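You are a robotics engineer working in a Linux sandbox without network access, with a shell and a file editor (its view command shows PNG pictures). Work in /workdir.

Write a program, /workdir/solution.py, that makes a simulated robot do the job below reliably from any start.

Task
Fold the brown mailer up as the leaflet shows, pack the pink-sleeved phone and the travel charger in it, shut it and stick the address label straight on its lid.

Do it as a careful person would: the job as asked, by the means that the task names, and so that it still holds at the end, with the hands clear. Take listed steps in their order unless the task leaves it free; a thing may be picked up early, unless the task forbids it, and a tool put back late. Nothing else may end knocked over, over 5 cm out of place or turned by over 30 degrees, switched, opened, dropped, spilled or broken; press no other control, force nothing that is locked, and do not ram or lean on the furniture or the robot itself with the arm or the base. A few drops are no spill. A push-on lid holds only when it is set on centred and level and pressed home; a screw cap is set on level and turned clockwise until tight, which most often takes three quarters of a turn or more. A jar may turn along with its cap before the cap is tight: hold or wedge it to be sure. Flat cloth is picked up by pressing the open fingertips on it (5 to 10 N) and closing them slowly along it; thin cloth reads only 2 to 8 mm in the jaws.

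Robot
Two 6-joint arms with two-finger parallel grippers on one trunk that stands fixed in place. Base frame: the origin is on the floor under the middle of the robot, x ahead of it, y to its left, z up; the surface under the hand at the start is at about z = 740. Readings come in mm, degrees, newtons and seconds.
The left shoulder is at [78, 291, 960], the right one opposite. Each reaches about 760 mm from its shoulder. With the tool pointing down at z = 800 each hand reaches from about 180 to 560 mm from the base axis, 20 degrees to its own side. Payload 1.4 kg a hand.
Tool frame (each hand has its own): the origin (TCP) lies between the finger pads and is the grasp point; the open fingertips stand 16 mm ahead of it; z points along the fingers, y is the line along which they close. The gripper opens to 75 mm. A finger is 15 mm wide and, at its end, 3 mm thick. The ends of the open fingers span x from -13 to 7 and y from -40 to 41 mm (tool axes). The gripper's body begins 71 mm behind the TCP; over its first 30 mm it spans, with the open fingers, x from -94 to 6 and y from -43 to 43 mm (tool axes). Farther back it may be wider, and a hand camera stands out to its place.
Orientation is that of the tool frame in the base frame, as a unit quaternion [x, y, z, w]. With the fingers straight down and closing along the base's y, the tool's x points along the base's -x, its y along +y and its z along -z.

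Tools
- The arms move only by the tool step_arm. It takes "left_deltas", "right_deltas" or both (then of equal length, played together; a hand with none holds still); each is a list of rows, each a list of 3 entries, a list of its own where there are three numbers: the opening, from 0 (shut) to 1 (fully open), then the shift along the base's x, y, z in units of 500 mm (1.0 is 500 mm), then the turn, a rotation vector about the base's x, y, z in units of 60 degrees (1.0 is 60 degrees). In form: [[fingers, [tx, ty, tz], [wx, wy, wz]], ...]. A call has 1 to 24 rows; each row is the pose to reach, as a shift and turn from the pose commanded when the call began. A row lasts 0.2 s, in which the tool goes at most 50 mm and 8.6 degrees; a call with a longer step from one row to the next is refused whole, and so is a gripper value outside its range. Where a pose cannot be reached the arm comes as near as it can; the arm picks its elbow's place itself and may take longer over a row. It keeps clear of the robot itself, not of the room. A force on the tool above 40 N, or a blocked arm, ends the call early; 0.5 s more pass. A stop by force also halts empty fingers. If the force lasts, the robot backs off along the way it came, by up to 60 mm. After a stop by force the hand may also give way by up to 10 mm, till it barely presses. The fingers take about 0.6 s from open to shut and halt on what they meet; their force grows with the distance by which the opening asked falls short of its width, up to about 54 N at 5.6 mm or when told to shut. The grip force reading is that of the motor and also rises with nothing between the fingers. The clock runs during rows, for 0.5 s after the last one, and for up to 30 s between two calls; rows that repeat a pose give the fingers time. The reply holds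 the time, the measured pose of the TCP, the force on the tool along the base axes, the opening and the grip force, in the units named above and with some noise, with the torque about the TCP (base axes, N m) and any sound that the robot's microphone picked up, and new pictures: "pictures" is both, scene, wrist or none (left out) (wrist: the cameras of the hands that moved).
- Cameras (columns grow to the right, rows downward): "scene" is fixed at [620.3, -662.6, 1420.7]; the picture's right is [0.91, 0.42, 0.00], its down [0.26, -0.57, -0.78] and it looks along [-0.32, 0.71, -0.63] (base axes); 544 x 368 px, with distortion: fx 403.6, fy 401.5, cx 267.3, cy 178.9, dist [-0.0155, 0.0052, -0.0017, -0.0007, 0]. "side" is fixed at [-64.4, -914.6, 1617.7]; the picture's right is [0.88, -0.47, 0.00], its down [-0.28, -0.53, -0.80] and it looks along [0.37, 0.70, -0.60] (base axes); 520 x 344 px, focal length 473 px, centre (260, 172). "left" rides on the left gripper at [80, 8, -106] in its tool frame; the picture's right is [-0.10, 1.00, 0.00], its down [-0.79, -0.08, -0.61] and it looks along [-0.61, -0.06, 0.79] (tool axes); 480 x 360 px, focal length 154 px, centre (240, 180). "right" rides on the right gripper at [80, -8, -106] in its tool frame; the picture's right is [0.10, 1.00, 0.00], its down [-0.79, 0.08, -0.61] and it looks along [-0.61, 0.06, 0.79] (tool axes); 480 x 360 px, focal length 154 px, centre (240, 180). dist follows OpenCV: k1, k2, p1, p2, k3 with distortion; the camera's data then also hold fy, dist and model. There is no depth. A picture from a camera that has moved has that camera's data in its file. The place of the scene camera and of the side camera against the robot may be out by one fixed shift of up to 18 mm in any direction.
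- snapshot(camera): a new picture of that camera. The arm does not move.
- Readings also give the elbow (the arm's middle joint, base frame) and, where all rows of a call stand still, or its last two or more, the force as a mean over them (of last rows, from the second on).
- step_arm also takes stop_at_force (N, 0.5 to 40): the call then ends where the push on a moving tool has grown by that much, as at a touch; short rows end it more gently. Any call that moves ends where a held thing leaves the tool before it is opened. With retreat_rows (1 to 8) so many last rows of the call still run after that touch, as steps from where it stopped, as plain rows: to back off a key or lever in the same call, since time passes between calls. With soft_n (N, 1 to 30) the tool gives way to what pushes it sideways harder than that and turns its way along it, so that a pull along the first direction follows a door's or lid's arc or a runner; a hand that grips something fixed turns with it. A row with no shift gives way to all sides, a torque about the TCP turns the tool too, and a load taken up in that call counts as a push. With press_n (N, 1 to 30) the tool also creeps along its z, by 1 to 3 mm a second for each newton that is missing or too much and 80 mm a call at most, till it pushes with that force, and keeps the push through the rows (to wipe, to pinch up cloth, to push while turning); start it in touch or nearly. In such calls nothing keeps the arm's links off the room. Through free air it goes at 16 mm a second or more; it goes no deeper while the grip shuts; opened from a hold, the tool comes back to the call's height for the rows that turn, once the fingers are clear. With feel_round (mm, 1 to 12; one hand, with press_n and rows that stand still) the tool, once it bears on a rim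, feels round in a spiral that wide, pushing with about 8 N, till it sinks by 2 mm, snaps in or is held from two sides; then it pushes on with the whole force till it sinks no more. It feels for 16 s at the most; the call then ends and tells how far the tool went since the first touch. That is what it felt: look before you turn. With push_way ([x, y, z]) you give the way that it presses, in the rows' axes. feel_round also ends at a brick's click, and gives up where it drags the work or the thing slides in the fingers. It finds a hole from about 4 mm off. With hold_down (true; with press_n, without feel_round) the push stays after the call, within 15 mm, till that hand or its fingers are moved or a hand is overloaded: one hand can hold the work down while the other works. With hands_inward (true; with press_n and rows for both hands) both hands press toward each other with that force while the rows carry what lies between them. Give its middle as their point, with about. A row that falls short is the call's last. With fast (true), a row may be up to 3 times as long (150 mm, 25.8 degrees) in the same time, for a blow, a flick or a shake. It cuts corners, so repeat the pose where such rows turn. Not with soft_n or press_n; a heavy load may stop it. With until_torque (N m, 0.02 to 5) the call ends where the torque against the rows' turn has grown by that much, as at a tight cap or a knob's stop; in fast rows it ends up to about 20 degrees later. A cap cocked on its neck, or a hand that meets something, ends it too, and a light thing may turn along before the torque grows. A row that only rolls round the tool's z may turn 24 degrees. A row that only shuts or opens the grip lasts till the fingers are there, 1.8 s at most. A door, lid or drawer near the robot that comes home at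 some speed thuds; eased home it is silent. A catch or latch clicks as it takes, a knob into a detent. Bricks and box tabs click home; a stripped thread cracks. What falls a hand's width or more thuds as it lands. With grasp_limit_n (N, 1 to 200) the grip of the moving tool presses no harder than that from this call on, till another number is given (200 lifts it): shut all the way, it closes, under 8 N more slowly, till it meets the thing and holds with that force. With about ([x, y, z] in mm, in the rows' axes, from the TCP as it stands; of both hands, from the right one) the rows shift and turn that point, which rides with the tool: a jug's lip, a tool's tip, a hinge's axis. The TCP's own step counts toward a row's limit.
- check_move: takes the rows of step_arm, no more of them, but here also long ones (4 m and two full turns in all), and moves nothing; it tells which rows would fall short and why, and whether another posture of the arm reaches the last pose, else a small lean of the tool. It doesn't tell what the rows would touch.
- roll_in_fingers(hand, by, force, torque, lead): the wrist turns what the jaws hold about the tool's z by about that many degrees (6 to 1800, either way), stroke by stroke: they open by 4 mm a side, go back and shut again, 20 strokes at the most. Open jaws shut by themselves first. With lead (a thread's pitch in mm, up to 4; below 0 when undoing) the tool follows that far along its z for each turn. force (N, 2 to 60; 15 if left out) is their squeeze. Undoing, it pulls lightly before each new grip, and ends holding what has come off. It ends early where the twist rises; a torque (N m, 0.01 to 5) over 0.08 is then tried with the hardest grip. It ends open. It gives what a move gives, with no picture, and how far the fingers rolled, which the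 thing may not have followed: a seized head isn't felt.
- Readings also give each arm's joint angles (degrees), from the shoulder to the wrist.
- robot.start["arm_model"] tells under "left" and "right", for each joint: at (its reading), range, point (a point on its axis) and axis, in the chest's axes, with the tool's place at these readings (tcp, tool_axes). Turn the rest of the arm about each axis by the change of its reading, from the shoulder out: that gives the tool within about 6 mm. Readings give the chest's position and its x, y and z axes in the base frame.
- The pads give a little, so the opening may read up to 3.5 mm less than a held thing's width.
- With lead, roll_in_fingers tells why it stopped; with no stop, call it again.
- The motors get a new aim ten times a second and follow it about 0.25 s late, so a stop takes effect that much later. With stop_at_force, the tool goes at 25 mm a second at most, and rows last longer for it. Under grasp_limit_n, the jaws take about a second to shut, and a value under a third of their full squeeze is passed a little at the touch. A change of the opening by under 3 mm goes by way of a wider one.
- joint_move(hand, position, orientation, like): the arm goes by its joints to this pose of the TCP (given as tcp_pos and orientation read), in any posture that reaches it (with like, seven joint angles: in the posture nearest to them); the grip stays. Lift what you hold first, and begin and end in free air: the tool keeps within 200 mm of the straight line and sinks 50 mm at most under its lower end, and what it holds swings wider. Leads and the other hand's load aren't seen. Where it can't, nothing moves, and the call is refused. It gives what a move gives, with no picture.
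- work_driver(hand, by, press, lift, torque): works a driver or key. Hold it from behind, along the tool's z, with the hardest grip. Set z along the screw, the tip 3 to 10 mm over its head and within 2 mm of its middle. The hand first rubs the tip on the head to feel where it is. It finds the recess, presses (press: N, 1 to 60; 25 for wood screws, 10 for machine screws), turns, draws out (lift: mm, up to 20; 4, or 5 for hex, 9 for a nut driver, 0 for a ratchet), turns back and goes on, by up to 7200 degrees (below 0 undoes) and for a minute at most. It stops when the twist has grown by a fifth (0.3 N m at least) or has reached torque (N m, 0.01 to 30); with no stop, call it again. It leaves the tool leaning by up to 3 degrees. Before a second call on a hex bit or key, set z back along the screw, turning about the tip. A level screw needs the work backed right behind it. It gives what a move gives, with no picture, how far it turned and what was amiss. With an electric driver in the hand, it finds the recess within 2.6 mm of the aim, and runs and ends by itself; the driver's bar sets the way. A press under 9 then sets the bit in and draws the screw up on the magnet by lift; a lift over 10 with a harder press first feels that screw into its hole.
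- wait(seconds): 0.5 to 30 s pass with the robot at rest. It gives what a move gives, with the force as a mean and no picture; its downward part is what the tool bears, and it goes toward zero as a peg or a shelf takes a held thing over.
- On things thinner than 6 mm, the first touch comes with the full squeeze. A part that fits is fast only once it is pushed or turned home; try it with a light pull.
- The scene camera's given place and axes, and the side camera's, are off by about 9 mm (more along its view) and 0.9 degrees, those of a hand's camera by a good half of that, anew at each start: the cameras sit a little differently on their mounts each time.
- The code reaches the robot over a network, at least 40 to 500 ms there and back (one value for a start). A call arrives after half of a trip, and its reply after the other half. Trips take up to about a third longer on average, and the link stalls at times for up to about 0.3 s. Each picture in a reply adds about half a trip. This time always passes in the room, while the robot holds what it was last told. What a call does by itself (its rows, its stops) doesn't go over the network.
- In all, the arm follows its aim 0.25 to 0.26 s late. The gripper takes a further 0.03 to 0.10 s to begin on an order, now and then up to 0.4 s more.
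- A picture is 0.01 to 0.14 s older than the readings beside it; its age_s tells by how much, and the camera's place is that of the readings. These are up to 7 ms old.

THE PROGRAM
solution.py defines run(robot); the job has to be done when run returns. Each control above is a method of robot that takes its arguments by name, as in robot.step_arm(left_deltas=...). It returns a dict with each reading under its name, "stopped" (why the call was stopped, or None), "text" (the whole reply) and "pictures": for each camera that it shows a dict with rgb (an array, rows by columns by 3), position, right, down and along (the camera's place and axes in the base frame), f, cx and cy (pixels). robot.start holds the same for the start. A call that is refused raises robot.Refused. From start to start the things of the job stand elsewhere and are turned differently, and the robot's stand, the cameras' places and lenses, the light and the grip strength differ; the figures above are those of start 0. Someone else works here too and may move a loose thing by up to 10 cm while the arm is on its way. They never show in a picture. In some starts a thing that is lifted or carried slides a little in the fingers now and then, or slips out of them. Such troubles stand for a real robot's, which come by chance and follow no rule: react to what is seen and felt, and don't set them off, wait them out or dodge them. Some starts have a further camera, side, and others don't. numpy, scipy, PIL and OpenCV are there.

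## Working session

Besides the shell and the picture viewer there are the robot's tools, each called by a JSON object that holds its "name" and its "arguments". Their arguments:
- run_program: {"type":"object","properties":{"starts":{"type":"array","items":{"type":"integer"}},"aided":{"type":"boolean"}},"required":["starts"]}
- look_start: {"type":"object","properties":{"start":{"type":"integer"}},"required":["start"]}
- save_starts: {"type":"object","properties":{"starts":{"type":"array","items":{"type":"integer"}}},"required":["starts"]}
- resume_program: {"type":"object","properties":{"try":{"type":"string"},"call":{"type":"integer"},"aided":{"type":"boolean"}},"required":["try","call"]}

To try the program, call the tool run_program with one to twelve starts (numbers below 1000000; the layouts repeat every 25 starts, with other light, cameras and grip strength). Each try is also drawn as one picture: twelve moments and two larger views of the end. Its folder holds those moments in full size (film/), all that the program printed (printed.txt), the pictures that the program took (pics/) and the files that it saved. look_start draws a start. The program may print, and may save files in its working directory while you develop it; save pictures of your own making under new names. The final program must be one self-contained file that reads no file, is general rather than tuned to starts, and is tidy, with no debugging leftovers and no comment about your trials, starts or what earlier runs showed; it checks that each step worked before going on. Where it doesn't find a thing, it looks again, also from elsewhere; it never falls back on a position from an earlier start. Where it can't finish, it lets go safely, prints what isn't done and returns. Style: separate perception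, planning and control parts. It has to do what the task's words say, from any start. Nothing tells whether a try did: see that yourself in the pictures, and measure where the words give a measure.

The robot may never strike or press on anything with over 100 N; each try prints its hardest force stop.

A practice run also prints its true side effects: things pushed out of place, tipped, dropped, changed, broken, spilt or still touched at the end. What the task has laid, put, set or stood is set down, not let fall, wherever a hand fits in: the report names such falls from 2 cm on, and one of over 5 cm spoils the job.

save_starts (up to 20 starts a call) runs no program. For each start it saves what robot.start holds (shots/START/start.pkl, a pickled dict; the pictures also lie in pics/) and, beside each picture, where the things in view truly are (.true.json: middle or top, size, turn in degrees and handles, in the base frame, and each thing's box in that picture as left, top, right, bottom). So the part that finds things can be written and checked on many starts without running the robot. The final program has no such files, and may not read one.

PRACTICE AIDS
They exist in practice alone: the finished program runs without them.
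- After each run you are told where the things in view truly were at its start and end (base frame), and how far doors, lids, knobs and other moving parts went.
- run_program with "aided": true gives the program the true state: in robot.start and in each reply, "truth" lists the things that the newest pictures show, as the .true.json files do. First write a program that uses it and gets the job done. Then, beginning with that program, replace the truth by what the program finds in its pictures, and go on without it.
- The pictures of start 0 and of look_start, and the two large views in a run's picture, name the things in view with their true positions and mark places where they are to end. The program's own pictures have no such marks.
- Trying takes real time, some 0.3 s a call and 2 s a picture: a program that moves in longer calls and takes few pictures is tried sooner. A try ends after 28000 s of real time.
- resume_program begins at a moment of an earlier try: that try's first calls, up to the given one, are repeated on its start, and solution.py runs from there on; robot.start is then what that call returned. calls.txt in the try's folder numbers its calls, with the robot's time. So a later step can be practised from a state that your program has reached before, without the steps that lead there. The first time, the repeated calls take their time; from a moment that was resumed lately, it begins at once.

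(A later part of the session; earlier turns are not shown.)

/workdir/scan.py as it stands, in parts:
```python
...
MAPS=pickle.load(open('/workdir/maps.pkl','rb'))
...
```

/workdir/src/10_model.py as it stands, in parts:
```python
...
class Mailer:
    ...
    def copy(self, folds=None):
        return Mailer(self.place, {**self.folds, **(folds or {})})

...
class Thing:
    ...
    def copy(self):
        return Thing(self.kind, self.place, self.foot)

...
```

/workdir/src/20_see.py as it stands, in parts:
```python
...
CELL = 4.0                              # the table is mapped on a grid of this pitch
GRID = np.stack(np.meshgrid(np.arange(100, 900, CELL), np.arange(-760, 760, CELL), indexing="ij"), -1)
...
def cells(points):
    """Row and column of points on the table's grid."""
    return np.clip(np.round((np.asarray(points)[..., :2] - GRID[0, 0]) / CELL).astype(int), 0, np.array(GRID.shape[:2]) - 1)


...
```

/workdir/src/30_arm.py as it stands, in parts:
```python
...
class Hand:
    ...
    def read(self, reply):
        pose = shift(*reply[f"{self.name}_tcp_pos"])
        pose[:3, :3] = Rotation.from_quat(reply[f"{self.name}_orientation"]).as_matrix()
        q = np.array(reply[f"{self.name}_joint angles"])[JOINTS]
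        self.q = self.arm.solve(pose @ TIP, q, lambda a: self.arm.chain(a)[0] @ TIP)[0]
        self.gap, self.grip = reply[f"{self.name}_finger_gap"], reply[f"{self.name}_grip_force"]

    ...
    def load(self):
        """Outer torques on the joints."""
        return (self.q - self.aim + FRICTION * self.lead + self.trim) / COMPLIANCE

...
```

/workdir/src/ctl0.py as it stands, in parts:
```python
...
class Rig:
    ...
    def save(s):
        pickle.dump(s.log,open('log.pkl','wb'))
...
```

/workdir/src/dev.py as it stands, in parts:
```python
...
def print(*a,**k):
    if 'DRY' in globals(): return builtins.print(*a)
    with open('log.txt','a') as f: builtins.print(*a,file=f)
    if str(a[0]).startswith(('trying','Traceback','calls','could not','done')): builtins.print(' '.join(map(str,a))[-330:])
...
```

```bash
cd /workdir && ls runs/081_start7/ runs/081_start7/film | head -40; sed -n 110,220p src/40_plan.py; grep -n "class Table" -A60 src/20_see.py; ls shots/7 shots/7/pics; python3 - <<'EOF'
import json
d=json.load(open('/workdir/shots/7/pics/000_scene.true.json'))
for t in (d if isinstance(d,list) else d.get('things',d)):
    if 'now' not in t: print({k:t[k] for k in t if k in('name','centre','size','yaw','top','middle')})
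EOF
```

```text
runs/081_start7/:
calls.txt
cp_0.pkl
cp_1.pkl
cp_2.pkl
cp_3.pkl
cp_4.pkl
film
film.png
log.pkl
log.txt
pics
printed.txt
solution.py

runs/081_start7/film:
00_0s.png
01_49s.png
02_92s.png
03_156s.png
04_245s.png
05_381s.png
06_534s.png
07_736s.png
08_915s.png
09_1129s.png
10_1322s.png
11_1576s.png
def tuck_force(lid, tuck, lid_share, tuck_share):
    """Force along and onto the tuck flap that bends the lid's crease and its own by these shares of their strength."""
    onto = tuck_share * TUCK_MOMENT / TUCK_SPOT
    along = (lid_share * LID_MOMENT - onto * (TUCK_SPOT + LID * cosd(tuck))) / (LID * sind(tuck))
    return np.array([0, np.clip(along, -0.6 * onto, 0.6 * onto), onto])


BLANK_MIDDLE = np.array([0.0, 53.0, 0.0])       # the flat blank turns in the least room about this point
SEATS = np.array([(152, -63, 1, -1), (152, 63, 1, 1), (105, 119, 1, 0.35), (87.5, 224, 0.8, 0.6), (0, -109, 0, -1)])
SEAT_PAIRS = [(0, 1), (0, 2), (0, 3), (1, 4), (2, 4), (3, 4)]


def seat_pose(side, place, seat, out=0.0):
    """Pose of the shut fingertips on the table in a corner of the blank, or this far out of it."""
    x, y, _ = apply(on_table(*place), (*(seat[:2] + out * unit(seat[2:])), 0))
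    return on_table(x, y, FACING_ROBOT) @ stance(side, 0, 0, 0, -48, 8)


class Slide:
    """A way for the flat blank, in small stages, past all that must stay put and within both hands' reach.

    The hands lead the blank in a cage: one fingertip in each of two opposite corners of its outline.
    The right hand stays `margin` clear of the feeder.
    """

    CAGES = [(SEATS[a] * (s, 1, s, 1), SEATS[b] * (-s, 1, -s, 1))[::order]
             for a, b in SEAT_PAIRS for s in (-1, 1) for order in (-1, 1)]

    def __init__(self, table, feeder, start, goal, margin):
        self.danger = ramp(table.room, 30, 0) ** 2
        self.within = [(np.linalg.norm(GRID - shoulder, axis=-1) < 494) & (GRID[..., 0] > max(table.edge + 15, 295))
                       for shoulder in SHOULDERS]
        corners, heel = apply(feeder, rectangle(*FEEDER_SIZE[:2])), 95 * seat_pose(1, start, SEATS[0])[:3, 0]
        self.within[1] &= ~footprint([corners + share * heel for share in (0, 0.5, 1)], margin)
        short = wrap(goal[2] - start[2])
        angles = [short] + [short - np.copysign(360, short)] * int(abs(short) > 130)
        self.places = min((self._way(start, goal, angle) for angle in angles), key=lambda way: way[0])[1]

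    def _fits(self, cage, yaw):
        """Where the blank's middle may lie for the hands to reach this cage."""
        tips = [apply(rz(yaw), (*seat[:2], 0) - BLANK_MIDDLE)[:2] for seat in cage]
        left, right = (np.roll(area, -np.round(tip / CELL).astype(int), (0, 1)) for area, tip in zip(self.within, tips))
        return left & right & (tips[0][1] - tips[1][1] > 170)

    def _way(self, start, goal, angle):
        first, last = (cells(apply(on_table(*place), BLANK_MIDDLE)) for place in (start, goal))
        aside = np.sum(((GRID - GRID[tuple(last)] + (12, 0)) / (70, 200)) ** 2, axis=-1)
        steps = np.array([(i, j) for i in range(-5, 6) for j in range(-5, 6)])
        yaws = start[2] + np.linspace(0, angle, int(max(abs(angle) / 10, np.abs(first - last).max() / 4)) + 2)
        costs = [np.full(aside.shape, 1e6)]
        costs[0][tuple(first)] = 0
        for before, yaw in zip(yaws, yaws[1:]):
            held = np.any([self._fits(cage, before) & self._fits(cage, yaw) for cage in self.CAGES], axis=0)
            risk = cv2.filter2D(self.danger, -1, stencil([o - BLANK_MIDDLE for o in FLAT_BLANK], yaw))
            costs.append(cv2.erode(costs[-1], np.ones((11, 11))) + 1 + aside + 3000 * risk
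                         + 10 * cv2.blur(1.0 - held, (7, 7)))
        way = [last]
        for cost in costs[-2::-1]:
            way.append(min(way[-1] + steps, key=lambda cell: cost[tuple(cell)] + 0.004 * np.sum((cell - way[-1]) ** 2)))
        places = [(*(GRID[tuple(cell)] - apply(rz(yaw), BLANK_MIDDLE)[:2]), yaw) for cell, yaw in zip(way[::-1], yaws)]
        return costs[-1][tuple(last)], np.array([start] + places[1:-1] + [(*goal[:2], yaws[-1])])

    def swept(self, margin):
        """The cells that the blank or a fingertip comes near."""
        tips = [seat_pose(1, place, seat * (side, 1, side, 1), 6) for place in self.places for seat in SEATS for side in (-1, 1)]
        return (footprint([outline for place in self.places for outline in Mailer(place).outlines()], margin)
                | footprint([apply(tip, rectangle(4, 4)) for tip in tips], margin + 24))

    def first_stroke(self):
        """The cage in which the blank gets farthest, and the places that it passes."""
        def stages(cage):
            fits = [self._fits(cage, p[2])[tuple(cells(apply(on_table(*p), BLANK_MIDDLE)))] for p in self.places]
            return (fits + [False]).index(False)

        cage = max(self.CAGES, key=stages)
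        return cage, self.places[:stages(cage)]


def stations(table, feeder):
    """The mailer's place for each part of the work: where the hands reach it and have room."""
    line = work_line(feeder)
    x = next((x for x in (400, 392, 385) if table.room[paint(Mailer((x, line, -80)).outlines()) > 0].min() > 12), 378)
    y = max(min(line, 45), line - 53)
    return {"front": (max(x, table.edge + 78), line, -80), "back": (min(x, 388), line, -100),
            "ears": (400 - max(0, y - 50) / 15, y, -90 + np.clip((y - 45) / 8, 0, 9)),
            "sides": (400, max(line, work_line(feeder, 322, 430)), -90), "packing": (400, 20, -65), "lid": (404, 20, -90)}


def grasps(kind, leans=((5, 0),)):
    """Fingertip poses, in a thing's own frame, that take it across its width from either end."""
    return [rz(end) @ stance(-1, 0, 0, kind.size[2] - 11, 90, pitch, roll) for pitch, roll in leans for end in (0, 180)]


LEANS = sorted(((pitch, roll) for pitch in (5, 20, 35, 50) for roll in (0, -12, 12, -24, 24)), key=lambda l: l[0] + 3 * abs(l[1]))


def parking_places(table, taken, thing):
    """Places clear of the `taken` cells where the left hand can leave a thing, the handiest first."""
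    free = ((table.room > 16) & (GRID[..., 0] > table.edge + 12) & ~taken).astype(np.float32)
    span = np.linalg.norm(GRID - SHOULDERS[0], axis=-1)
    cost = np.abs(span - 350) + 0.3 * np.abs(GRID[..., 1] - thing.place[1]) + 2 * np.maximum(90 - table.room, 0)
    places = []
    for yaw in range(-180, 0, 15):
        crowded = 1 - cv2.filter2D(free, -1, stencil([rectangle(thing.kind.size[0] + 8, 84)], yaw))
        total = cost + 5000 * crowded + 1e4 * (GRID[..., 1] < 100)
        places.append((total.min() + abs(yaw + 135) / 3, (*GRID[np.unravel_index(total.argmin(), total.shape)], yaw)))
    return [place for _, place in sorted(places)]


def footprint(polygons, margin):
    return cv2.distanceTransform((paint(polygons) == 0).astype(np.uint8), cv2.DIST_L2, 5) * CELL <= margin
391:class Table:
392-    """Where the table is clear: its near edge, and each cell's distance from all that must stay put."""
393-
394-    def __init__(self, views, blank, goods):
395-        mat = np.max([view.from_above(view.mat) * (np.linalg.norm(GRID - view.pose[:2, 3], axis=-1) < 1.8 * (view.pose[2, 3] - TABLE_Z))
396-                      for view in views], axis=0) > 0.6
397-        ahead = mat[:, np.abs(GRID[0, :, 1]) < 280]
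398-        self.edge = float(np.percentile(GRID[ahead.argmax(0), 0, 0], 35))
399-        loose = cv2.dilate(paint(blank.outlines() + [thing.outline() for thing in goods]), np.ones((9, 9))) > 0
400-        clear = (mat | loose | (GRID[..., 0] < self.edge + 16)) & (GRID[..., 0] > STAND_FRONT)
401-        clear = cv2.medianBlur(clear.astype(np.uint8), 5)
402-        self.room = cv2.distanceTransform(clear, cv2.DIST_L2, 5) * CELL
403-
404-    def room_at(self, points):
405-        return self.room[tuple(np.moveaxis(cells(points), -1, 0))]
shots/7:
pics
start.pkl

shots/7/pics:
000_left.json
000_left.png
000_left.true.json
000_right.json
000_right.png
000_right.true.json
000_scene.json
000_scene.png
000_scene.true.json
000_side.json
000_side.png
000_side.true.json
{'name': 'brown mailer', 'centre': [478.0, 49.0, 741.0], 'size': [196.0, 113.0, 3.0], 'yaw': 179.0}
{'name': 'pink-sleeved phone', 'centre': [341.0, 196.0, 748.0], 'size': [132.0, 57.0, 17.0], 'yaw': 43.0}
{'name': 'brown mailer inside', 'top': [478.0, 45.0, 743.0], 'size': [152.0, 86.0], 'yaw': 179.0}
{'name': 'travel charger', 'centre': [361.0, 309.0, 749.0], 'size': [56.0, 38.0, 19.0], 'yaw': -6.0}
{'name': 'address label', 'centre': [248.0, -292.0, 815.0], 'size': [60.0, 80.0, 0.0], 'yaw': -61.0}
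{'name': 'label feeder', 'centre': [286.0, -271.0, 777.0], 'size': [120.0, 118.0, 75.0], 'yaw': -61.0}
```

View /workdir/runs/081_start7/film/04_245s.png

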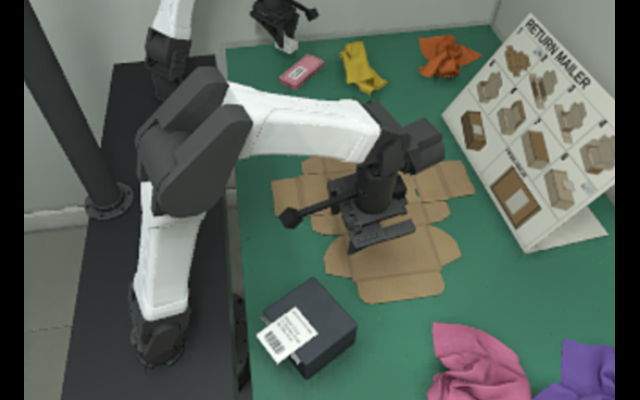

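```bash
cd /workdir && cat src/45_route.py; python3 - <<'EOF'
import pickle,numpy as np
L=pickle.load(open('runs/081_start7/log.pkl','rb'))
for e in L:
    if 76<=e['n']<=88: o=e['o'];print(e['n'],e['f'],o.get('t'),o.get('left_tcp_pos'),o.get('left_elbow'),o.get('left_joint angles'))
EOF
```

```text
FINGER_BALLS = np.array([(-2, 5, 5), (-8, 20, 10), (-10, 40, 13), (-32, 43, 13),       # x, height above the tip, radius
                         (-8, 66, 16), (-34, 66, 16), (-60, 66, 16), (-86, 68, 16)], float)
WRIST_BALLS = np.array([(x, y, -102, 25) for x in (-80, -48, -16) for y in (-22, 22)]
                       + [(-48.5, 0, -140, 34), (-48.5, 0, -184, 34), (40, 0, -135, 12), (83, 0, -135, 18)])
MARGIN = 18.0


def balls(arm, q, gap):
    """Centres and radii of balls that cover the gripper, its camera, the wrist and the forearm."""
    read, joints, _ = arm.chain(q)
    tip = arm.tip(q)
    joints = apply(tip @ inv(read @ TIP), joints)
    x, height, radius = FINGER_BALLS.T
    local = np.vstack([np.c_[x, s * (gap / 2 + 0.6 * radius), -height, radius] for s in (-1, 1)] + [WRIST_BALLS])
    hub = apply(tip, (-48.5, 0, -184))
    links = [hub + d * unit(joints[4] - hub) for d in (45, 72)] + list(np.linspace(joints[3], joints[2], 6)[:4])
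    return np.vstack([apply(tip, local[:, :3]), links]), np.r_[local[:, 3], [34] * len(links)]


class Slab:
    """An obstacle: a convex outline in the x-y plane of a frame, with a thickness."""

    def __init__(self, frame, outline, thickness):
        self.into, self.half = inv(frame), thickness / 2
        self.corners = cv2.convexHull(np.array(outline, np.float32)[:, :2].copy())[:, 0].astype(float)
        self.edges = np.roll(self.corners, -1, axis=0) - self.corners

    def distance(self, points):
        local = apply(self.into, points)
        rays = local[:, None, :2] - self.corners
        share = np.clip(np.sum(rays * self.edges, -1) / np.sum(self.edges ** 2, -1), 0, 1)
        across = np.linalg.norm(rays - share[..., None] * self.edges, axis=-1).min(1)
        inside = (self.edges[:, 0] * rays[..., 1] >= self.edges[:, 1] * rays[..., 0]).all(1)
        above = np.abs(local[:, 2]) - self.half
        return np.where(inside, np.maximum(above, -across), np.hypot(across, np.maximum(above, 0)))


def block(pose, length, width, height):
    """A box that stands on the plane of this pose."""
    return Slab(pose @ shift(0, 0, height / 2), rectangle(length, width), height)


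ROBOT_STAND = block(shift(0, 0, 0), 2 * STAND_FRONT, 1000, 850)


class Router:
    """Finds one hand a way through free air, as straight pieces in the space of its joints."""

    DETOURS = [(0, 0, 0), (0, 0, 45), (0, -45, 20), (60, 0, 20), (50, -60, 40), (0, -100, 40), (110, -70, 30), (60, -140, 50)]

    def __init__(self, hand, other, slabs, gap, axes):
        self.offsets = np.array(self.DETOURS) @ axes.T
        self.hand, self.arm, self.slabs, self.gap = hand, hand.arm, slabs + [ROBOT_STAND], gap
        self.other = balls(other.arm, other.q, other.gap)

    def clearance(self, q):
        centres, radii = balls(self.arm, q, self.gap)
        gaps = [slab.distance(centres) for slab in self.slabs] + [centres[:, 2] - TABLE_Z - 20]
        gaps.append((np.linalg.norm(centres[:, None] - self.other[0], axis=-1) - self.other[1]).min(1) - 10)
        return float(np.min(np.array(gaps) - radii))

    def samples(self, a, b):
        way = difference(self.arm.tip(b), self.arm.tip(a))
        return np.linspace(a, b, int(max(np.linalg.norm(way[:3]) / 18, np.abs(b - a).max() / 5)) + 2)

    def detours(self, q):
        """Joint angles that put the hand a little above, before or beside where it is at q."""
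        found = [self.arm.solve(shift(*offset) @ self.arm.tip(q), q) for offset in self.offsets]
        return [q for q, miss in found if miss < 15]

    def route(self, goal):
        """Poses that lead to the goal, keeping MARGIN clear or no less than at either end."""
        start = self.hand.plan
        end, miss = self.arm.reach(goal, start)
        if miss > 3:
            raise Trouble(f"the {self.hand.name} hand cannot reach {np.round(goal[:3, 3])}")
        ends = [(q, self.clearance(q)) for q in (start, end)]
        known = {}

        def lack(a, b):
            key = (a.tobytes(), b.tobytes())
            if key not in known:
                known[key] = max(min([MARGIN] + [room - 2 + 0.8 * np.abs(q - at).max() for at, room in ends])
                                 - self.clearance(q) for q in self.samples(a, b))
            return known[key]

        ways = [(start, a, b, end) for a in self.detours(start) for b in self.detours(end)]
        ways.sort(key=lambda way: np.linalg.norm(np.diff(way, axis=0)[:, :5], axis=1).sum())
        best, least = ways[0], np.inf
        for way in ways:
            worst = max(lack(*way[:2]), lack(*way[2:]))
            worst = max(worst, lack(*way[1:3])) if worst < least else worst
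            if worst < least:
                best, least = way, worst
            if least <= 0:
                break
        self.lack = least #dev
        poses = []
        for a, b in zip(best, best[1:]):
            if np.abs(b - a).max() > 0.5:
                poses += [self.arm.tip(q) for q in self.samples(a, b)[::-2][::-1] if np.abs(q - a).max() > 0.1]
        return poses[:-1] + [goal]
76 step_arm 161.0 [362.9, 307.5, 788.4] [188.2, 304.0, 1199.3] [-1.5, 24.5, 0.0, 121.1, 27.6, 88.5, -5.6]
77 step_arm 164.2 [360.3, 307.8, 763.1] [202.7, 305.2, 1191.2] [-1.5, 28.2, 0.0, 123.0, 22.0, 88.4, -5.7]
78 step_arm 165.5 [363.8, 307.6, 795.7] [181.9, 304.0, 1202.7] [-1.5, 23.3, 0.0, 120.8, 28.6, 88.4, -5.7]
79 step_arm 166.6 [363.9, 307.8, 808.6] [175.9, 304.8, 1204.1] [-1.5, 21.4, 0.0, 119.8, 31.4, 88.4, -5.7]
80 step_arm 172.9 [363.3, 511.1, 809.5] [176.2, 397.8, 1189.3] [-39.8, 30.3, 0.0, 106.0, 39.8, 93.4, 71.7]
81 step_arm 174.8 [346.3, 556.6, 810.0] [171.0, 413.9, 1185.8] [-46.5, 31.7, 0.0, 103.4, 42.4, 94.5, 88.1]
82 step_arm 175.9 [345.7, 557.4, 810.5] [169.7, 414.2, 1181.1] [-46.6, 31.8, 0.0, 103.2, 42.6, 94.5, 87.9]
83 step_arm 177.0 [347.5, 559.9, 808.9] [169.7, 414.2, 1181.1] [-46.9, 31.8, 0.0, 103.8, 40.9, 94.0, 87.9]
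84 step_arm 178.1 [342.3, 559.3, 810.0] [167.6, 414.7, 1187.2] [-47.1, 31.7, 0.0, 103.4, 42.7, 94.6, 88.2]
85 step_arm 179.8 [351.3, 569.8, 801.2] [171.0, 414.7, 1184.5] [-47.3, 31.9, 0.0, 105.8, 35.5, 94.5, 88.1]
86 step_arm 182.2 [355.9, 568.0, 800.1] [169.1, 414.8, 1184.4] [-46.5, 31.7, 0.0, 106.6, 34.0, 94.7, 88.2]
87 step_arm 183.9 [350.1, 563.4, 850.2] [157.0, 401.1, 1194.3] [-46.6, 26.5, 0.0, 101.6, 46.2, 94.9, 88.4]
88 joint_move 185.0 [350.3, 562.4, 849.3] [157.0, 401.1, 1194.3] [-46.4, 26.5, 0.0, 101.7, 46.1, 95.0, 88.4]
```

```bash
cd /workdir && cat scan.py; cat dry.py; cat src/00_head.py | sed -n 1,98p
```

```text
# scan.py: kinematic scans of composite moves (exec it)
import sys,glob,pickle,numpy as np
G=globals()
for f in sorted(glob.glob('/workdir/src/[0-9]*.py')): exec(compile(open(f).read().replace("if router.lack > 3: print('   tight route', side, round(router.lack))","REC['lack']=max(REC['lack'],router.lack)"),f,'exec'))
np.set_printoptions(precision=0,suppress=True,linewidth=200)
tell=lambda *a,**k:None
START=pickle.load(open('/workdir/shots/2/start.pkl','rb'))
MAPS=pickle.load(open('/workdir/maps.pkl','rb'))
class FR:
    start=START
REC={}
def dmove(self,paths,**o):
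    for name,s in paths.items():
        H=self[name];rows,end=H.rows([s] if isinstance(s,Stop) else s);A=np.array([a for a,_ in rows])
        m=np.minimum(A-H.arm.limits[0],H.arm.limits[1]-A);m[:,2]-=10
        if m.min()<REC['margin'][0]: REC['margin']=(m.min(),name[0]+str(m.min(0).argmin()),sys._getframe(1).f_code.co_name,sys._getframe(1).f_lineno)
        O=self[HANDS[1-HANDS.index(name)]];oc,orr=balls(O.arm,O.plan,O.opening)
        for q,g in rows[::2]:
            c,r=balls(H.arm,q,g);fn=sys._getframe(1).f_code.co_name
            d=(ROBOT_STAND.distance(c)-r).min()
            if d<REC['stand'][0]: REC['stand']=(d,fn)
            if JOB.feeder is not None and fn not in('peel_label',):
                d=(block(JOB.feeder@shift(0,-6,0),FEEDER_SIZE[0],FEEDER_SIZE[1]+12,75).distance(c)-r).min()
                if d<REC['feeder'][0]: REC['feeder']=(d,fn)
        REC['rows']+=len(rows)
        H.goal,H.push,H.plan,H.lead=end;H.q=H.plan.copy();H.aim,H.opening=rows[-1];H.gap=H.opening
    REC['calls']+=1
Rig.anchor=lambda self,n:setattr(self[n],'astray',False)
Rig.move=dmove;Rig.settle=lambda *a,**k:None
def attempt(act,place,folds={},label=None,errors=None):
    global JOB
    REC.update(margin=(99,),stand=(99,),feeder=(99,),lack=0,rows=0,calls=0)
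    JOB=job=Job(FR);job.mailer=Mailer(place,folds)
    for h in HANDS:
        H=job.rig[h]
        if errors is not None: H.arm.set_errors(errors[h]);H.forget_aim()
    if label is not None: job.note_feeder(Thing(LABEL,label))
    try:
        job.park(-1,1);REC.update(lack=0);act(job)
    except Trouble as e:
        import traceback;return 'FAIL '+' '.join(f'{f.name}:{f.lineno}' for f in traceback.extract_tb(e.__traceback__)[2:-2])+' '+str(e)[4:9]
    f=lambda t:' '.join(f'{x:.0f}' if isinstance(x,float) else str(x) for x in t)
    return f"m[{f(REC['margin'])}] "+' '.join(f"{k}[{f(REC[k])}]" for k in('stand','feeder') if REC[k][0]<25)+(f" lack {REC['lack']:.0f}" if REC['lack']>3 else '')
F1={'front':85,('front_ear',-1):-14,('front_ear',1):-14}
F2={**F1,'back':85,('back_ear',-1):-7,('back_ear',1):-7}
F3={**F2,**{(w+'_ear',s):90 for w in('front','back') for s in(-1,1)}}
F4={**F3,'front':89,**{(c,s):90 for c in('outer','top','inner') for s in(-1,1)}}
F5={**F4,('wing',1):92,('wing',-1):92}
F6={**F5,'back':90,'lid':90,'tuck':90}
def ears(j):
    for w,s in (('front',-1),('front',1),('back',1),('back',-1)): j.fold_ear(s,w)
STEPS={'front':(lambda j:j.raise_front(-1),{}),'frontR':(lambda j:j.raise_front(1),{}),'back':(lambda j:j.raise_back(-1),F1),'backR':(lambda j:j.raise_back(1),F1),'ears':(ears,F2),
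 'sideR':(lambda j:(j.roll_side(1),j.press_home(1,-8)),F3),'sideL':(lambda j:(j.roll_side(-1),j.press_home(-1,-8)),F3),
 'wings':(lambda j:(j.fold_wing(1),j.fold_wing(-1)),F4),'lid':(lambda j:(j.crank_tuck(1),j.shut_lid(-1)),F5)}
def scan(step,places,label=None):
    for p in places: print(step,p,attempt(STEPS[step][0],p,STEPS[step][1],label),flush=True)
def record(act,folds,place=(380,0,-90)):
    "stops of a composite move in the mailer's frame, per hand"
    global JOB
    S={h:[] for h in HANDS};B=inv(on_table(*place));keep=Rig.move,Bench.travel,Bench.park,Moves.push_round
    def mv(self,paths,**o):
        f=sys._getframe(1)
        while f.f_code.co_name in('tr','pr','<genexpr>'): f=f.f_back
        for n,s in paths.items():
            H=self[n]
            for x in ([s] if isinstance(s,Stop) else s):
                S[n].append((B@x.pose,B[:3,:3]@np.array(x.push,float),x.gap if x.gap is not None else H.opening,f.f_code.co_name));H.goal=x.pose;H.opening=H.gap=S[n][-1][2]
    def tr(self,side,stop,*then,**o): mv(self.rig,{SIDE_HAND[side]:[stop,*then]})
    Rig.move,Bench.travel,Bench.park=mv,tr,lambda *a:None;pp=Hand.pose;Hand.pose=property(lambda s:s.goal)
    JOB=job=Job(FR);job.mailer=Mailer(place,folds)
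    try: act(job)
    finally: Rig.move,Bench.travel,Bench.park,Moves.push_round=keep;Hand.pose=pp
    for h in HANDS:
        out=[]
        for s in S[h]:
            if not out or np.abs(difference(s[0],out[-1][0])/(18,18,18,7,7,7)).max()>1 or np.abs(s[1]-out[-1][1]).max()>3: out.append(s)
        S[h]=out
    return S
ARMS={h:Arm(h,START) for h in HANDS}
SEED={h:np.array(START[h+'_joint angles'])[JOINTS] for h in HANDS}
def judge(S,place,feeder=None):
    B=on_table(*place);best=(99,'');st=99;fd=99
    for h in HANDS:
        A=ARMS[h];q=SEED[h]
        for P,F,g,fn in S[h]:
            q,miss=A.reach(B@P,q)
            if miss>1: return -9,h[0]+'x'+fn[:3],st,fd
            aim=q+(COMPLIANCE+FLEX)*(A.levers(q)@(B[:3,:3]@F));m=np.minimum(aim-A.limits[0],A.limits[1]-aim)
            if m.min()<best[0]: best=(m.min(),h[0]+str(m.argmin())+fn[:3])
            c,r=balls(A,q,g);st=min(st,(ROBOT_STAND.distance(c)-r).min())
            if feeder is not None: fd=min(fd,(feeder.distance(c)-r).min())
    return (*best,st,fd)
def table(S,xs,ys,yaws):
    for w in yaws:
        print('yaw',w,' y=',ys)
        for x in xs:
            R=[judge(S,(x,y,w)) for y in ys]
            print(f'  {x}',' '.join(f'{m:3.0f}{t:5}'+(f's{s:<3.0f}' if s<15 and m>-9 else '    ') for m,t,s,_ in R),flush=True)
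# dry.py: kinematic dry run of solution.py's experiment (no robot); prints joint margins (-v all) and clearances (-cN: below N mm)
import sys,numpy as np
sys.modules['sol']=type(sys)('sol')
G=sys.modules['sol'].__dict__;exec(compile(open('/workdir/solution.py').read(),'solution.py','exec'),G)
globals().update({k:v for k,v in G.items() if not k.startswith('__')})
LV=np.array([(0,-7,4,3),(20,-28,4,5.5),(45,-50,4,11),(55,-70,5,22),(62,-100,6,24),(75,-100,6,24)],float)
def _finger():
    P=[]
    for z in np.r_[np.arange(0,55,3.),55,58,62,68,75]:
        x0,x1,t=[np.interp(z,LV[:,0],LV[:,k]) for k in (1,2,3)]
        P+=[(x,y,-z) for x in np.linspace(x0,x1,int((x1-x0)/6)+2) for y in (0,t)]
    return np.array(P)
FP=_finger();_g=lambda *r:np.stack(np.meshgrid(*r),-1).reshape(-1,3)
BODY=_g(np.linspace(-100,3,16),np.linspace(-43,43,12),[-84,-100,-116.]);CAM=np.vstack([_g(*[[-12,0,12.]]*3)+(83,0,-135),_g(np.arange(-20,80,8.),[0],[-135])])
def tube(a,b,r):
    w=unit(b-a);e=unit(np.cross(w,(.3,.5,.8)));f=np.cross(w,e);t=np.arange(0,360,20)
    return np.vstack([a+s*(b-a)+k*r*(np.outer(cosd(t),e)+np.outer(sind(t),f)) for s in np.linspace(0,1,int(np.linalg.norm(b-a)/12)+2) for k in ((1,.5) if s in(0,1) else (1,))])
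def cloud(arm,q,gap):
    T=arm.tip(q);p,P,A=arm.chain(q);P=apply(T@inv(p@TIP),P)
    F=np.vstack([(FP+(0,gap/2,0))*(1,s,1) for s in(-1,1)]);hub=apply(T,(-48.5,0,-184))
    return dict(tip=apply(T,F[F[:,2]>-8]),fin=apply(T,F[(F[:,2]<=-8)&(F[:,2]>-50)]),car=apply(T,F[F[:,2]<=-50]),body=apply(T,BODY),cam=apply(T,CAM),
      j6=tube(apply(T,(-48.5,0,-100)),apply(T,(-48.5,0,-200)),31),j5=tube(hub,hub+95*unit(P[4]-hub),29),arm=np.vstack([tube(P[4],P[3],33),tube(P[3],P[2],33)]))
HULL={n:cv2.convexHull(p.outline[:,:2].astype(np.float32))[:,0].astype(float) for n,p in PANELS.items()}
def dist(P,name,frame,far=40):
    L=apply(inv(frame),P);L=L[np.abs(L[:,2])<far]
    if not len(L): return far
    h=HULL[name];e=np.roll(h,-1,0)-h;w=L[:,None,:2]-h
    d=np.linalg.norm(w-np.clip((w*e).sum(-1)/(e*e).sum(-1),0,1)[...,None]*e,axis=-1).min(1)
    d[(e[:,0]*w[...,1]-e[:,1]*w[...,0]>=0).all(1)]=0
    return np.hypot(d,np.maximum(np.abs(L[:,2])-1.5,0)).min()
nm=lambda n:n if isinstance(n,str) else n[0]+'LR'[n[1]>0]
def clearance(C,mailer,show,ignore=()):
    out={}
    for n,f in mailer.frames().items():
        if nm(n) in ignore or n in ignore or n[0] in ignore: continue
        for k,P in C.items():
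            if k=='tip' or (k=='fin' and abs(f[2,2])>.99 and f[2,3]<745): continue
            d=dist(P,n,f)
            if d<show: out[k+'/'+nm(n)]=d
    for k,P in C.items():
        if k not in('tip','fin') and P[:,2].min()-TABLE_Z<show: out[k+'/table']=P[:,2].min()-TABLE_Z
    return out
class Fake:
    truth={};n=0;log=[{}];tag='';all=False
    def angles(s): return ''
    def snapshot(s,**k): pass
    def wait(s,**k): pass
    def box(s): return job.mailer.place.copy()
SHOW=([float(a[2:]) for a in sys.argv if a.startswith('-c')]+[0])[0]
def fr_width(): return sys._getframe(2).f_locals['thing'].kind.size[1]
def dmove(self,paths,**o):
    import traceback;from scipy.spatial import cKDTree
    fr=traceback.extract_stack()[-2];where=f'{fr.name}:{fr.lineno}'
    for name,s in paths.items():
        H=self[name];rows,end=H.rows([s] if isinstance(s,Stop) else s)
        A=np.array([a for a,_ in rows]);m=np.minimum(A-H.arm.limits[0],H.arm.limits[1]-A).min(0)
        step=np.abs(np.diff(np.vstack([H.aim,A]),axis=0)).max()
        if m.min()<4 or step>20 or '-v' in sys.argv: print('   ',where,name,len(rows),'q',A[-1],'margin',m.min().round(1),m.argmin(),'step',step.round())
        if SHOW:
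            O=self[HANDS[1-HANDS.index(name)]];T=cKDTree(np.vstack(list(cloud(O.arm,O.arm.solve(O.goal,O.plan)[0],O.opening).values())));res={}
            keep=H.push,H.aim;H.push=np.zeros(3);H.aim=H.arm.solve(H.goal,H.plan)[0];free=H.rows([x._replace(push=(0,0,0)) for x in ([s] if isinstance(s,Stop) else s)])[0];H.push,H.aim=keep
            for i,(q,gap) in enumerate(free):
                C=cloud(H.arm,q,gap);c=clearance(C,job.mailer,SHOW,getattr(job,'ignore',()))
                for k,P in C.items():
                    d=T.query(P)[0].min()
                    if d<SHOW+5: c[k+'/OTHER']=d
                if C['cam'][:,0].mean()<205 and C['cam'][:,2].mean()<880: c['camx']=C['cam'][:,0].mean()
                for k,d in c.items():
                    if d<res.get(k,(1e9,))[0]: res[k]=(d,i)
            if res: print('  ',where,name[0],len(free),' '.join(f'{k}:{d:.0f}@{i}' for k,(d,i) in sorted(res.items(),key=lambda x:x[1])[:7]))
        H.goal,H.push,H.plan,H.lead=end;H.q=H.plan.copy();H.aim,H.opening=rows[-1];H.gap=H.opening
        if fr.name=='pick' and H.gap==0: H.gap=fr_width()
Rig.move=dmove;Rig.settle=lambda *a,**k:None
Bench.inspect=lambda s,*a:s.park(-1,1);Job.look_again=lambda *a:True;Bench.search=lambda s,k,*a:s.things[k];Rig.anchor=lambda s,n:setattr(s[n],'astray',False);G['shows']=lambda *a:False;Job.label_on_lid=lambda s:(20,0,0);Rig.look=lambda *a:None
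G['checkpoint']=lambda *a:None;G['DRY']=True
if '-t' not in sys.argv: G['tell']=lambda job,tag,*a,**k:None
job=restore(Fake());job.rig.robot.log=[{'o':{}}]
if __name__=='__main__':
    try: experiment(job,job.rig.robot);print('dry ok')
    except Trouble as e:
        import traceback;print([f'{f.name}:{f.lineno}' for f in traceback.extract_tb(e.__traceback__)],e,[H.plan for H in job.rig.hands.values()])
"""Fold a roll-end mailer, pack a phone and a charger in it, shut it and label it.

Parts: geometry, models of the things, perception, arm control, planning, the job's steps.
Units are mm and degrees. Poses are 4x4 matrices. The mailer's own frame has its origin on the
table under the middle of the base, u toward its right side wall, v toward the lid, z up.
"""
import re
from collections import namedtuple
from contextlib import contextmanager, suppress
from itertools import chain

import cv2
import numpy as np
from scipy.optimize import least_squares
from scipy.spatial.transform import Rotation

# ============================================================================ geometry

TABLE_Z = 740.0
STAND_FRONT = 175.0         # the robot's own stand reaches this far ahead
HANDS = ("left", "right")
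SIDE_HAND = {-1: "left", 1: "right"}


def sind(a):
    return np.sin(np.radians(a))


def cosd(a):
    return np.cos(np.radians(a))


def wrap(angle, period=360.0):
    return (angle + period / 2) % period - period / 2


def unit(v):
    v = np.asarray(v, float)
    return v / np.maximum(np.linalg.norm(v, axis=-1, keepdims=True), 1e-12)


def turn(vector):
    """Pose that turns by a rotation vector."""
    pose = np.eye(4)
    pose[:3, :3] = cv2.Rodrigues(np.radians(np.asarray(vector, float)))[0]
    return pose


def turn_of(pose):
    return np.degrees(cv2.Rodrigues(np.ascontiguousarray(pose[:3, :3]))[0][:, 0])


def rx(a):
    return turn((a, 0, 0))


def ry(a):
    return turn((0, a, 0))


def rz(a):
    return turn((0, 0, a))


def shift(x, y, z):
    pose = np.eye(4)
    pose[:3, 3] = x, y, z
    return pose


def inv(pose):
    out = np.eye(4)
    out[:3, :3] = pose[:3, :3].T
    out[:3, 3] = -pose[:3, :3].T @ pose[:3, 3]
    return out


def apply(pose, points):
    return np.asarray(points, float) @ pose[:3, :3].T + pose[:3, 3]


def on_table(x, y, yaw):
    return shift(x, y, TABLE_Z) @ rz(yaw)


def yaw_of(pose):
    return np.degrees(np.arctan2(pose[1, 0], pose[0, 0]))


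def rectangle(length, width, x=0.0, y=0.0):
    return np.array([(-1, -1, 0), (1, -1, 0), (1, 1, 0), (-1, 1, 0)]) * (length / 2, width / 2, 0) + (x, y, 0)


def nudge(error, about):
    """Pose change made of a shift error[:3] and a turn error[3:] about a point."""
    return shift(*(about + error[:3])) @ turn(error[3:]) @ shift(*-about)
```

```bash
cd /workdir && cat > t70.py <<'EOF'
exec(open('scan.py').read())
from PIL import Image,ImageDraw
print(type(MAPS),GRID.shape,GRID[0,0],GRID[-1,-1],CELL)
tiles=[]
for s in range(25):
    edge,room,blank,goods=MAPS[s]
    im=np.dstack([np.clip(room*2,0,255).astype(np.uint8)]*3);im[room==0]=(120,0,0)
    im=im[::-1,::-1].copy();cv2.putText(im,str(s),(3,14),0,0.5,(255,255,0),1)
    for y in (600,500,-500,-600):
        j=cells(np.array([300,y,0.]))[1];
        if 0<=j<im.shape[1]: im[::3,im.shape[1]-1-j]=(0,255,255)
    tiles.append(im)
h=np.vstack([np.hstack(tiles[i*5:i*5+5]) for i in range(5)]);print(h.shape)
Image.fromarray(h).save('v/a.png')
EOF
python3 t70.py; grep -n "^GRID\|^CELL\|def cells" -A2 src/20_see.py
```

```text
<class 'dict'> (200, 380, 2) [ 100. -760.] [896. 756.] 4.0
(1000, 1900, 3)
7:CELL = 4.0                              # the table is mapped on a grid of this pitch
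8:GRID = np.stack(np.meshgrid(np.arange(100, 900, CELL), np.arange(-760, 760, CELL), indexing="ij"), -1)
9-
10-
--
290:def cells(points):
291-    """Row and column of points on the table's grid."""
292-    return np.clip(np.round((np.asarray(points)[..., :2] - GRID[0, 0]) / CELL).astype(int), 0, np.array(GRID.shape[:2]) - 1)
```

View /workdir/v/a.png

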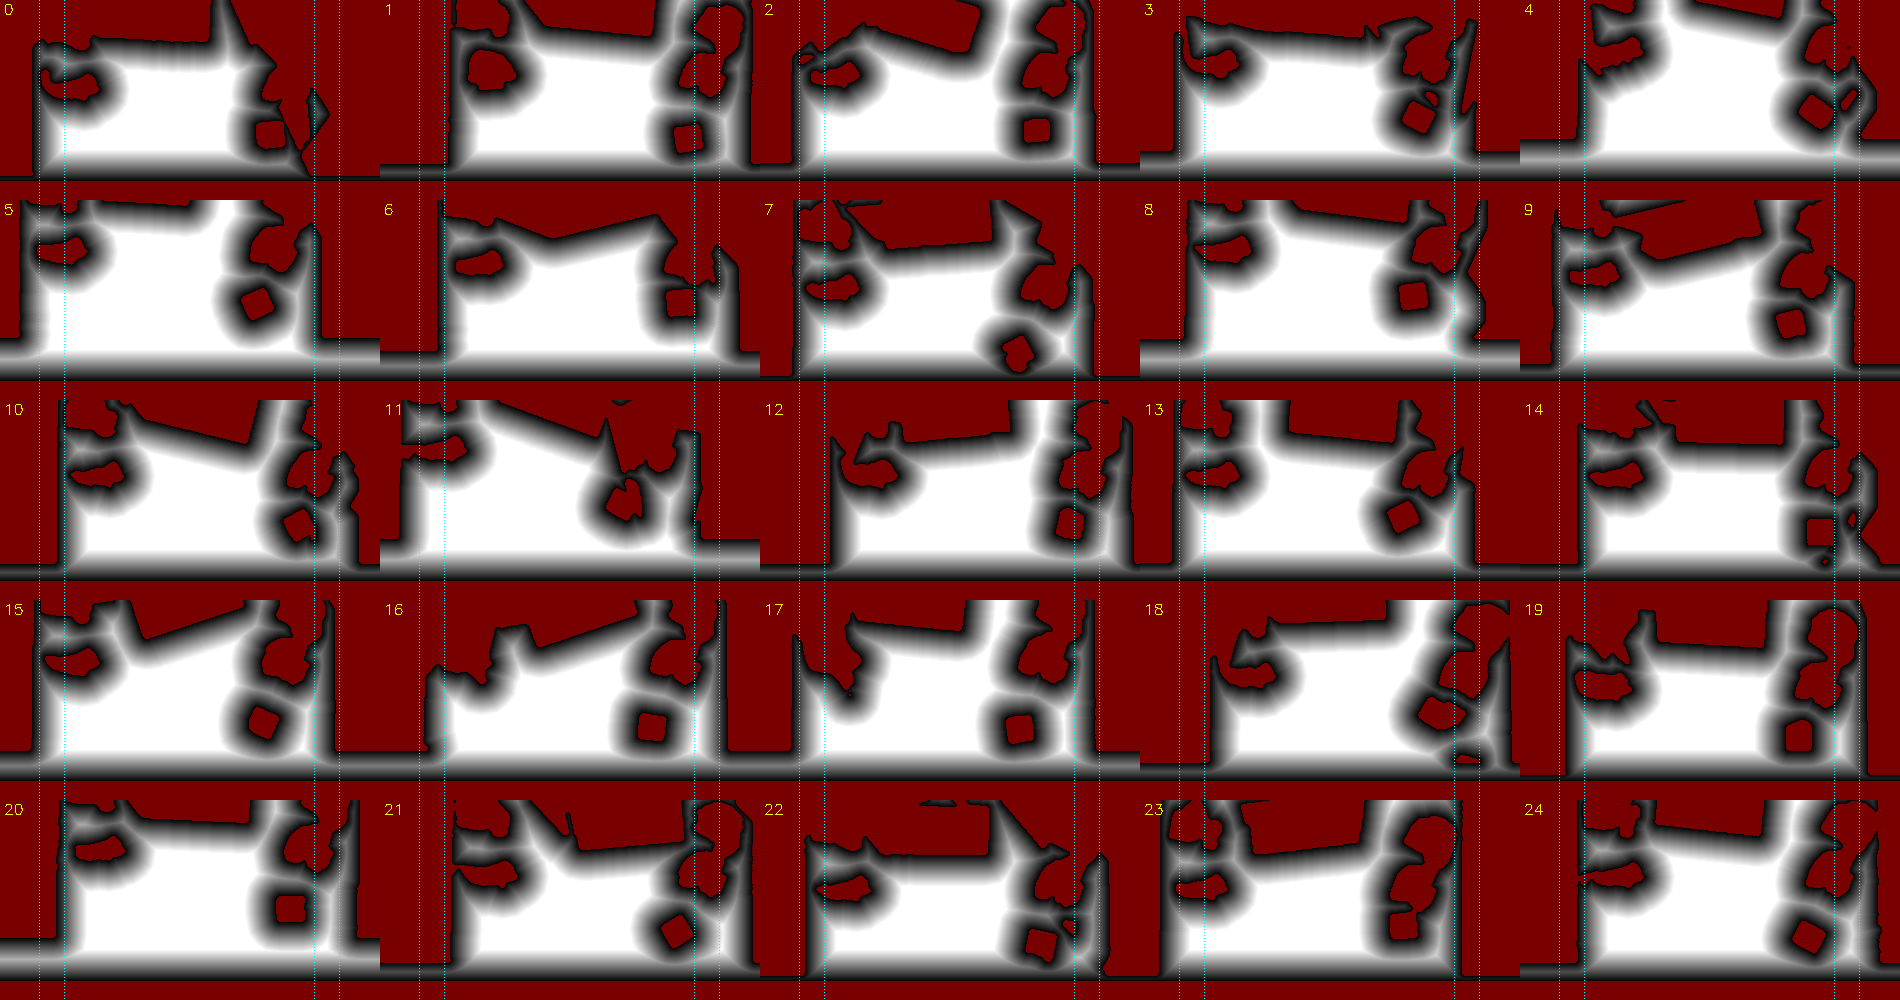

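```bash
cd /workdir && python3 - <<'EOF'
from PIL import Image
ims=[Image.open(f'shots/{s}/pics/000_scene.png').crop((100,0,460,130)).resize((480,173)) for s in range(25)]
W=Image.new('RGB',(480*4,173*7))
for i,im in enumerate(ims): W.paste(im,(480*(i%4),173*(i//4)))
W.save('v/a.png')
EOF
```

```text
(no output)
```

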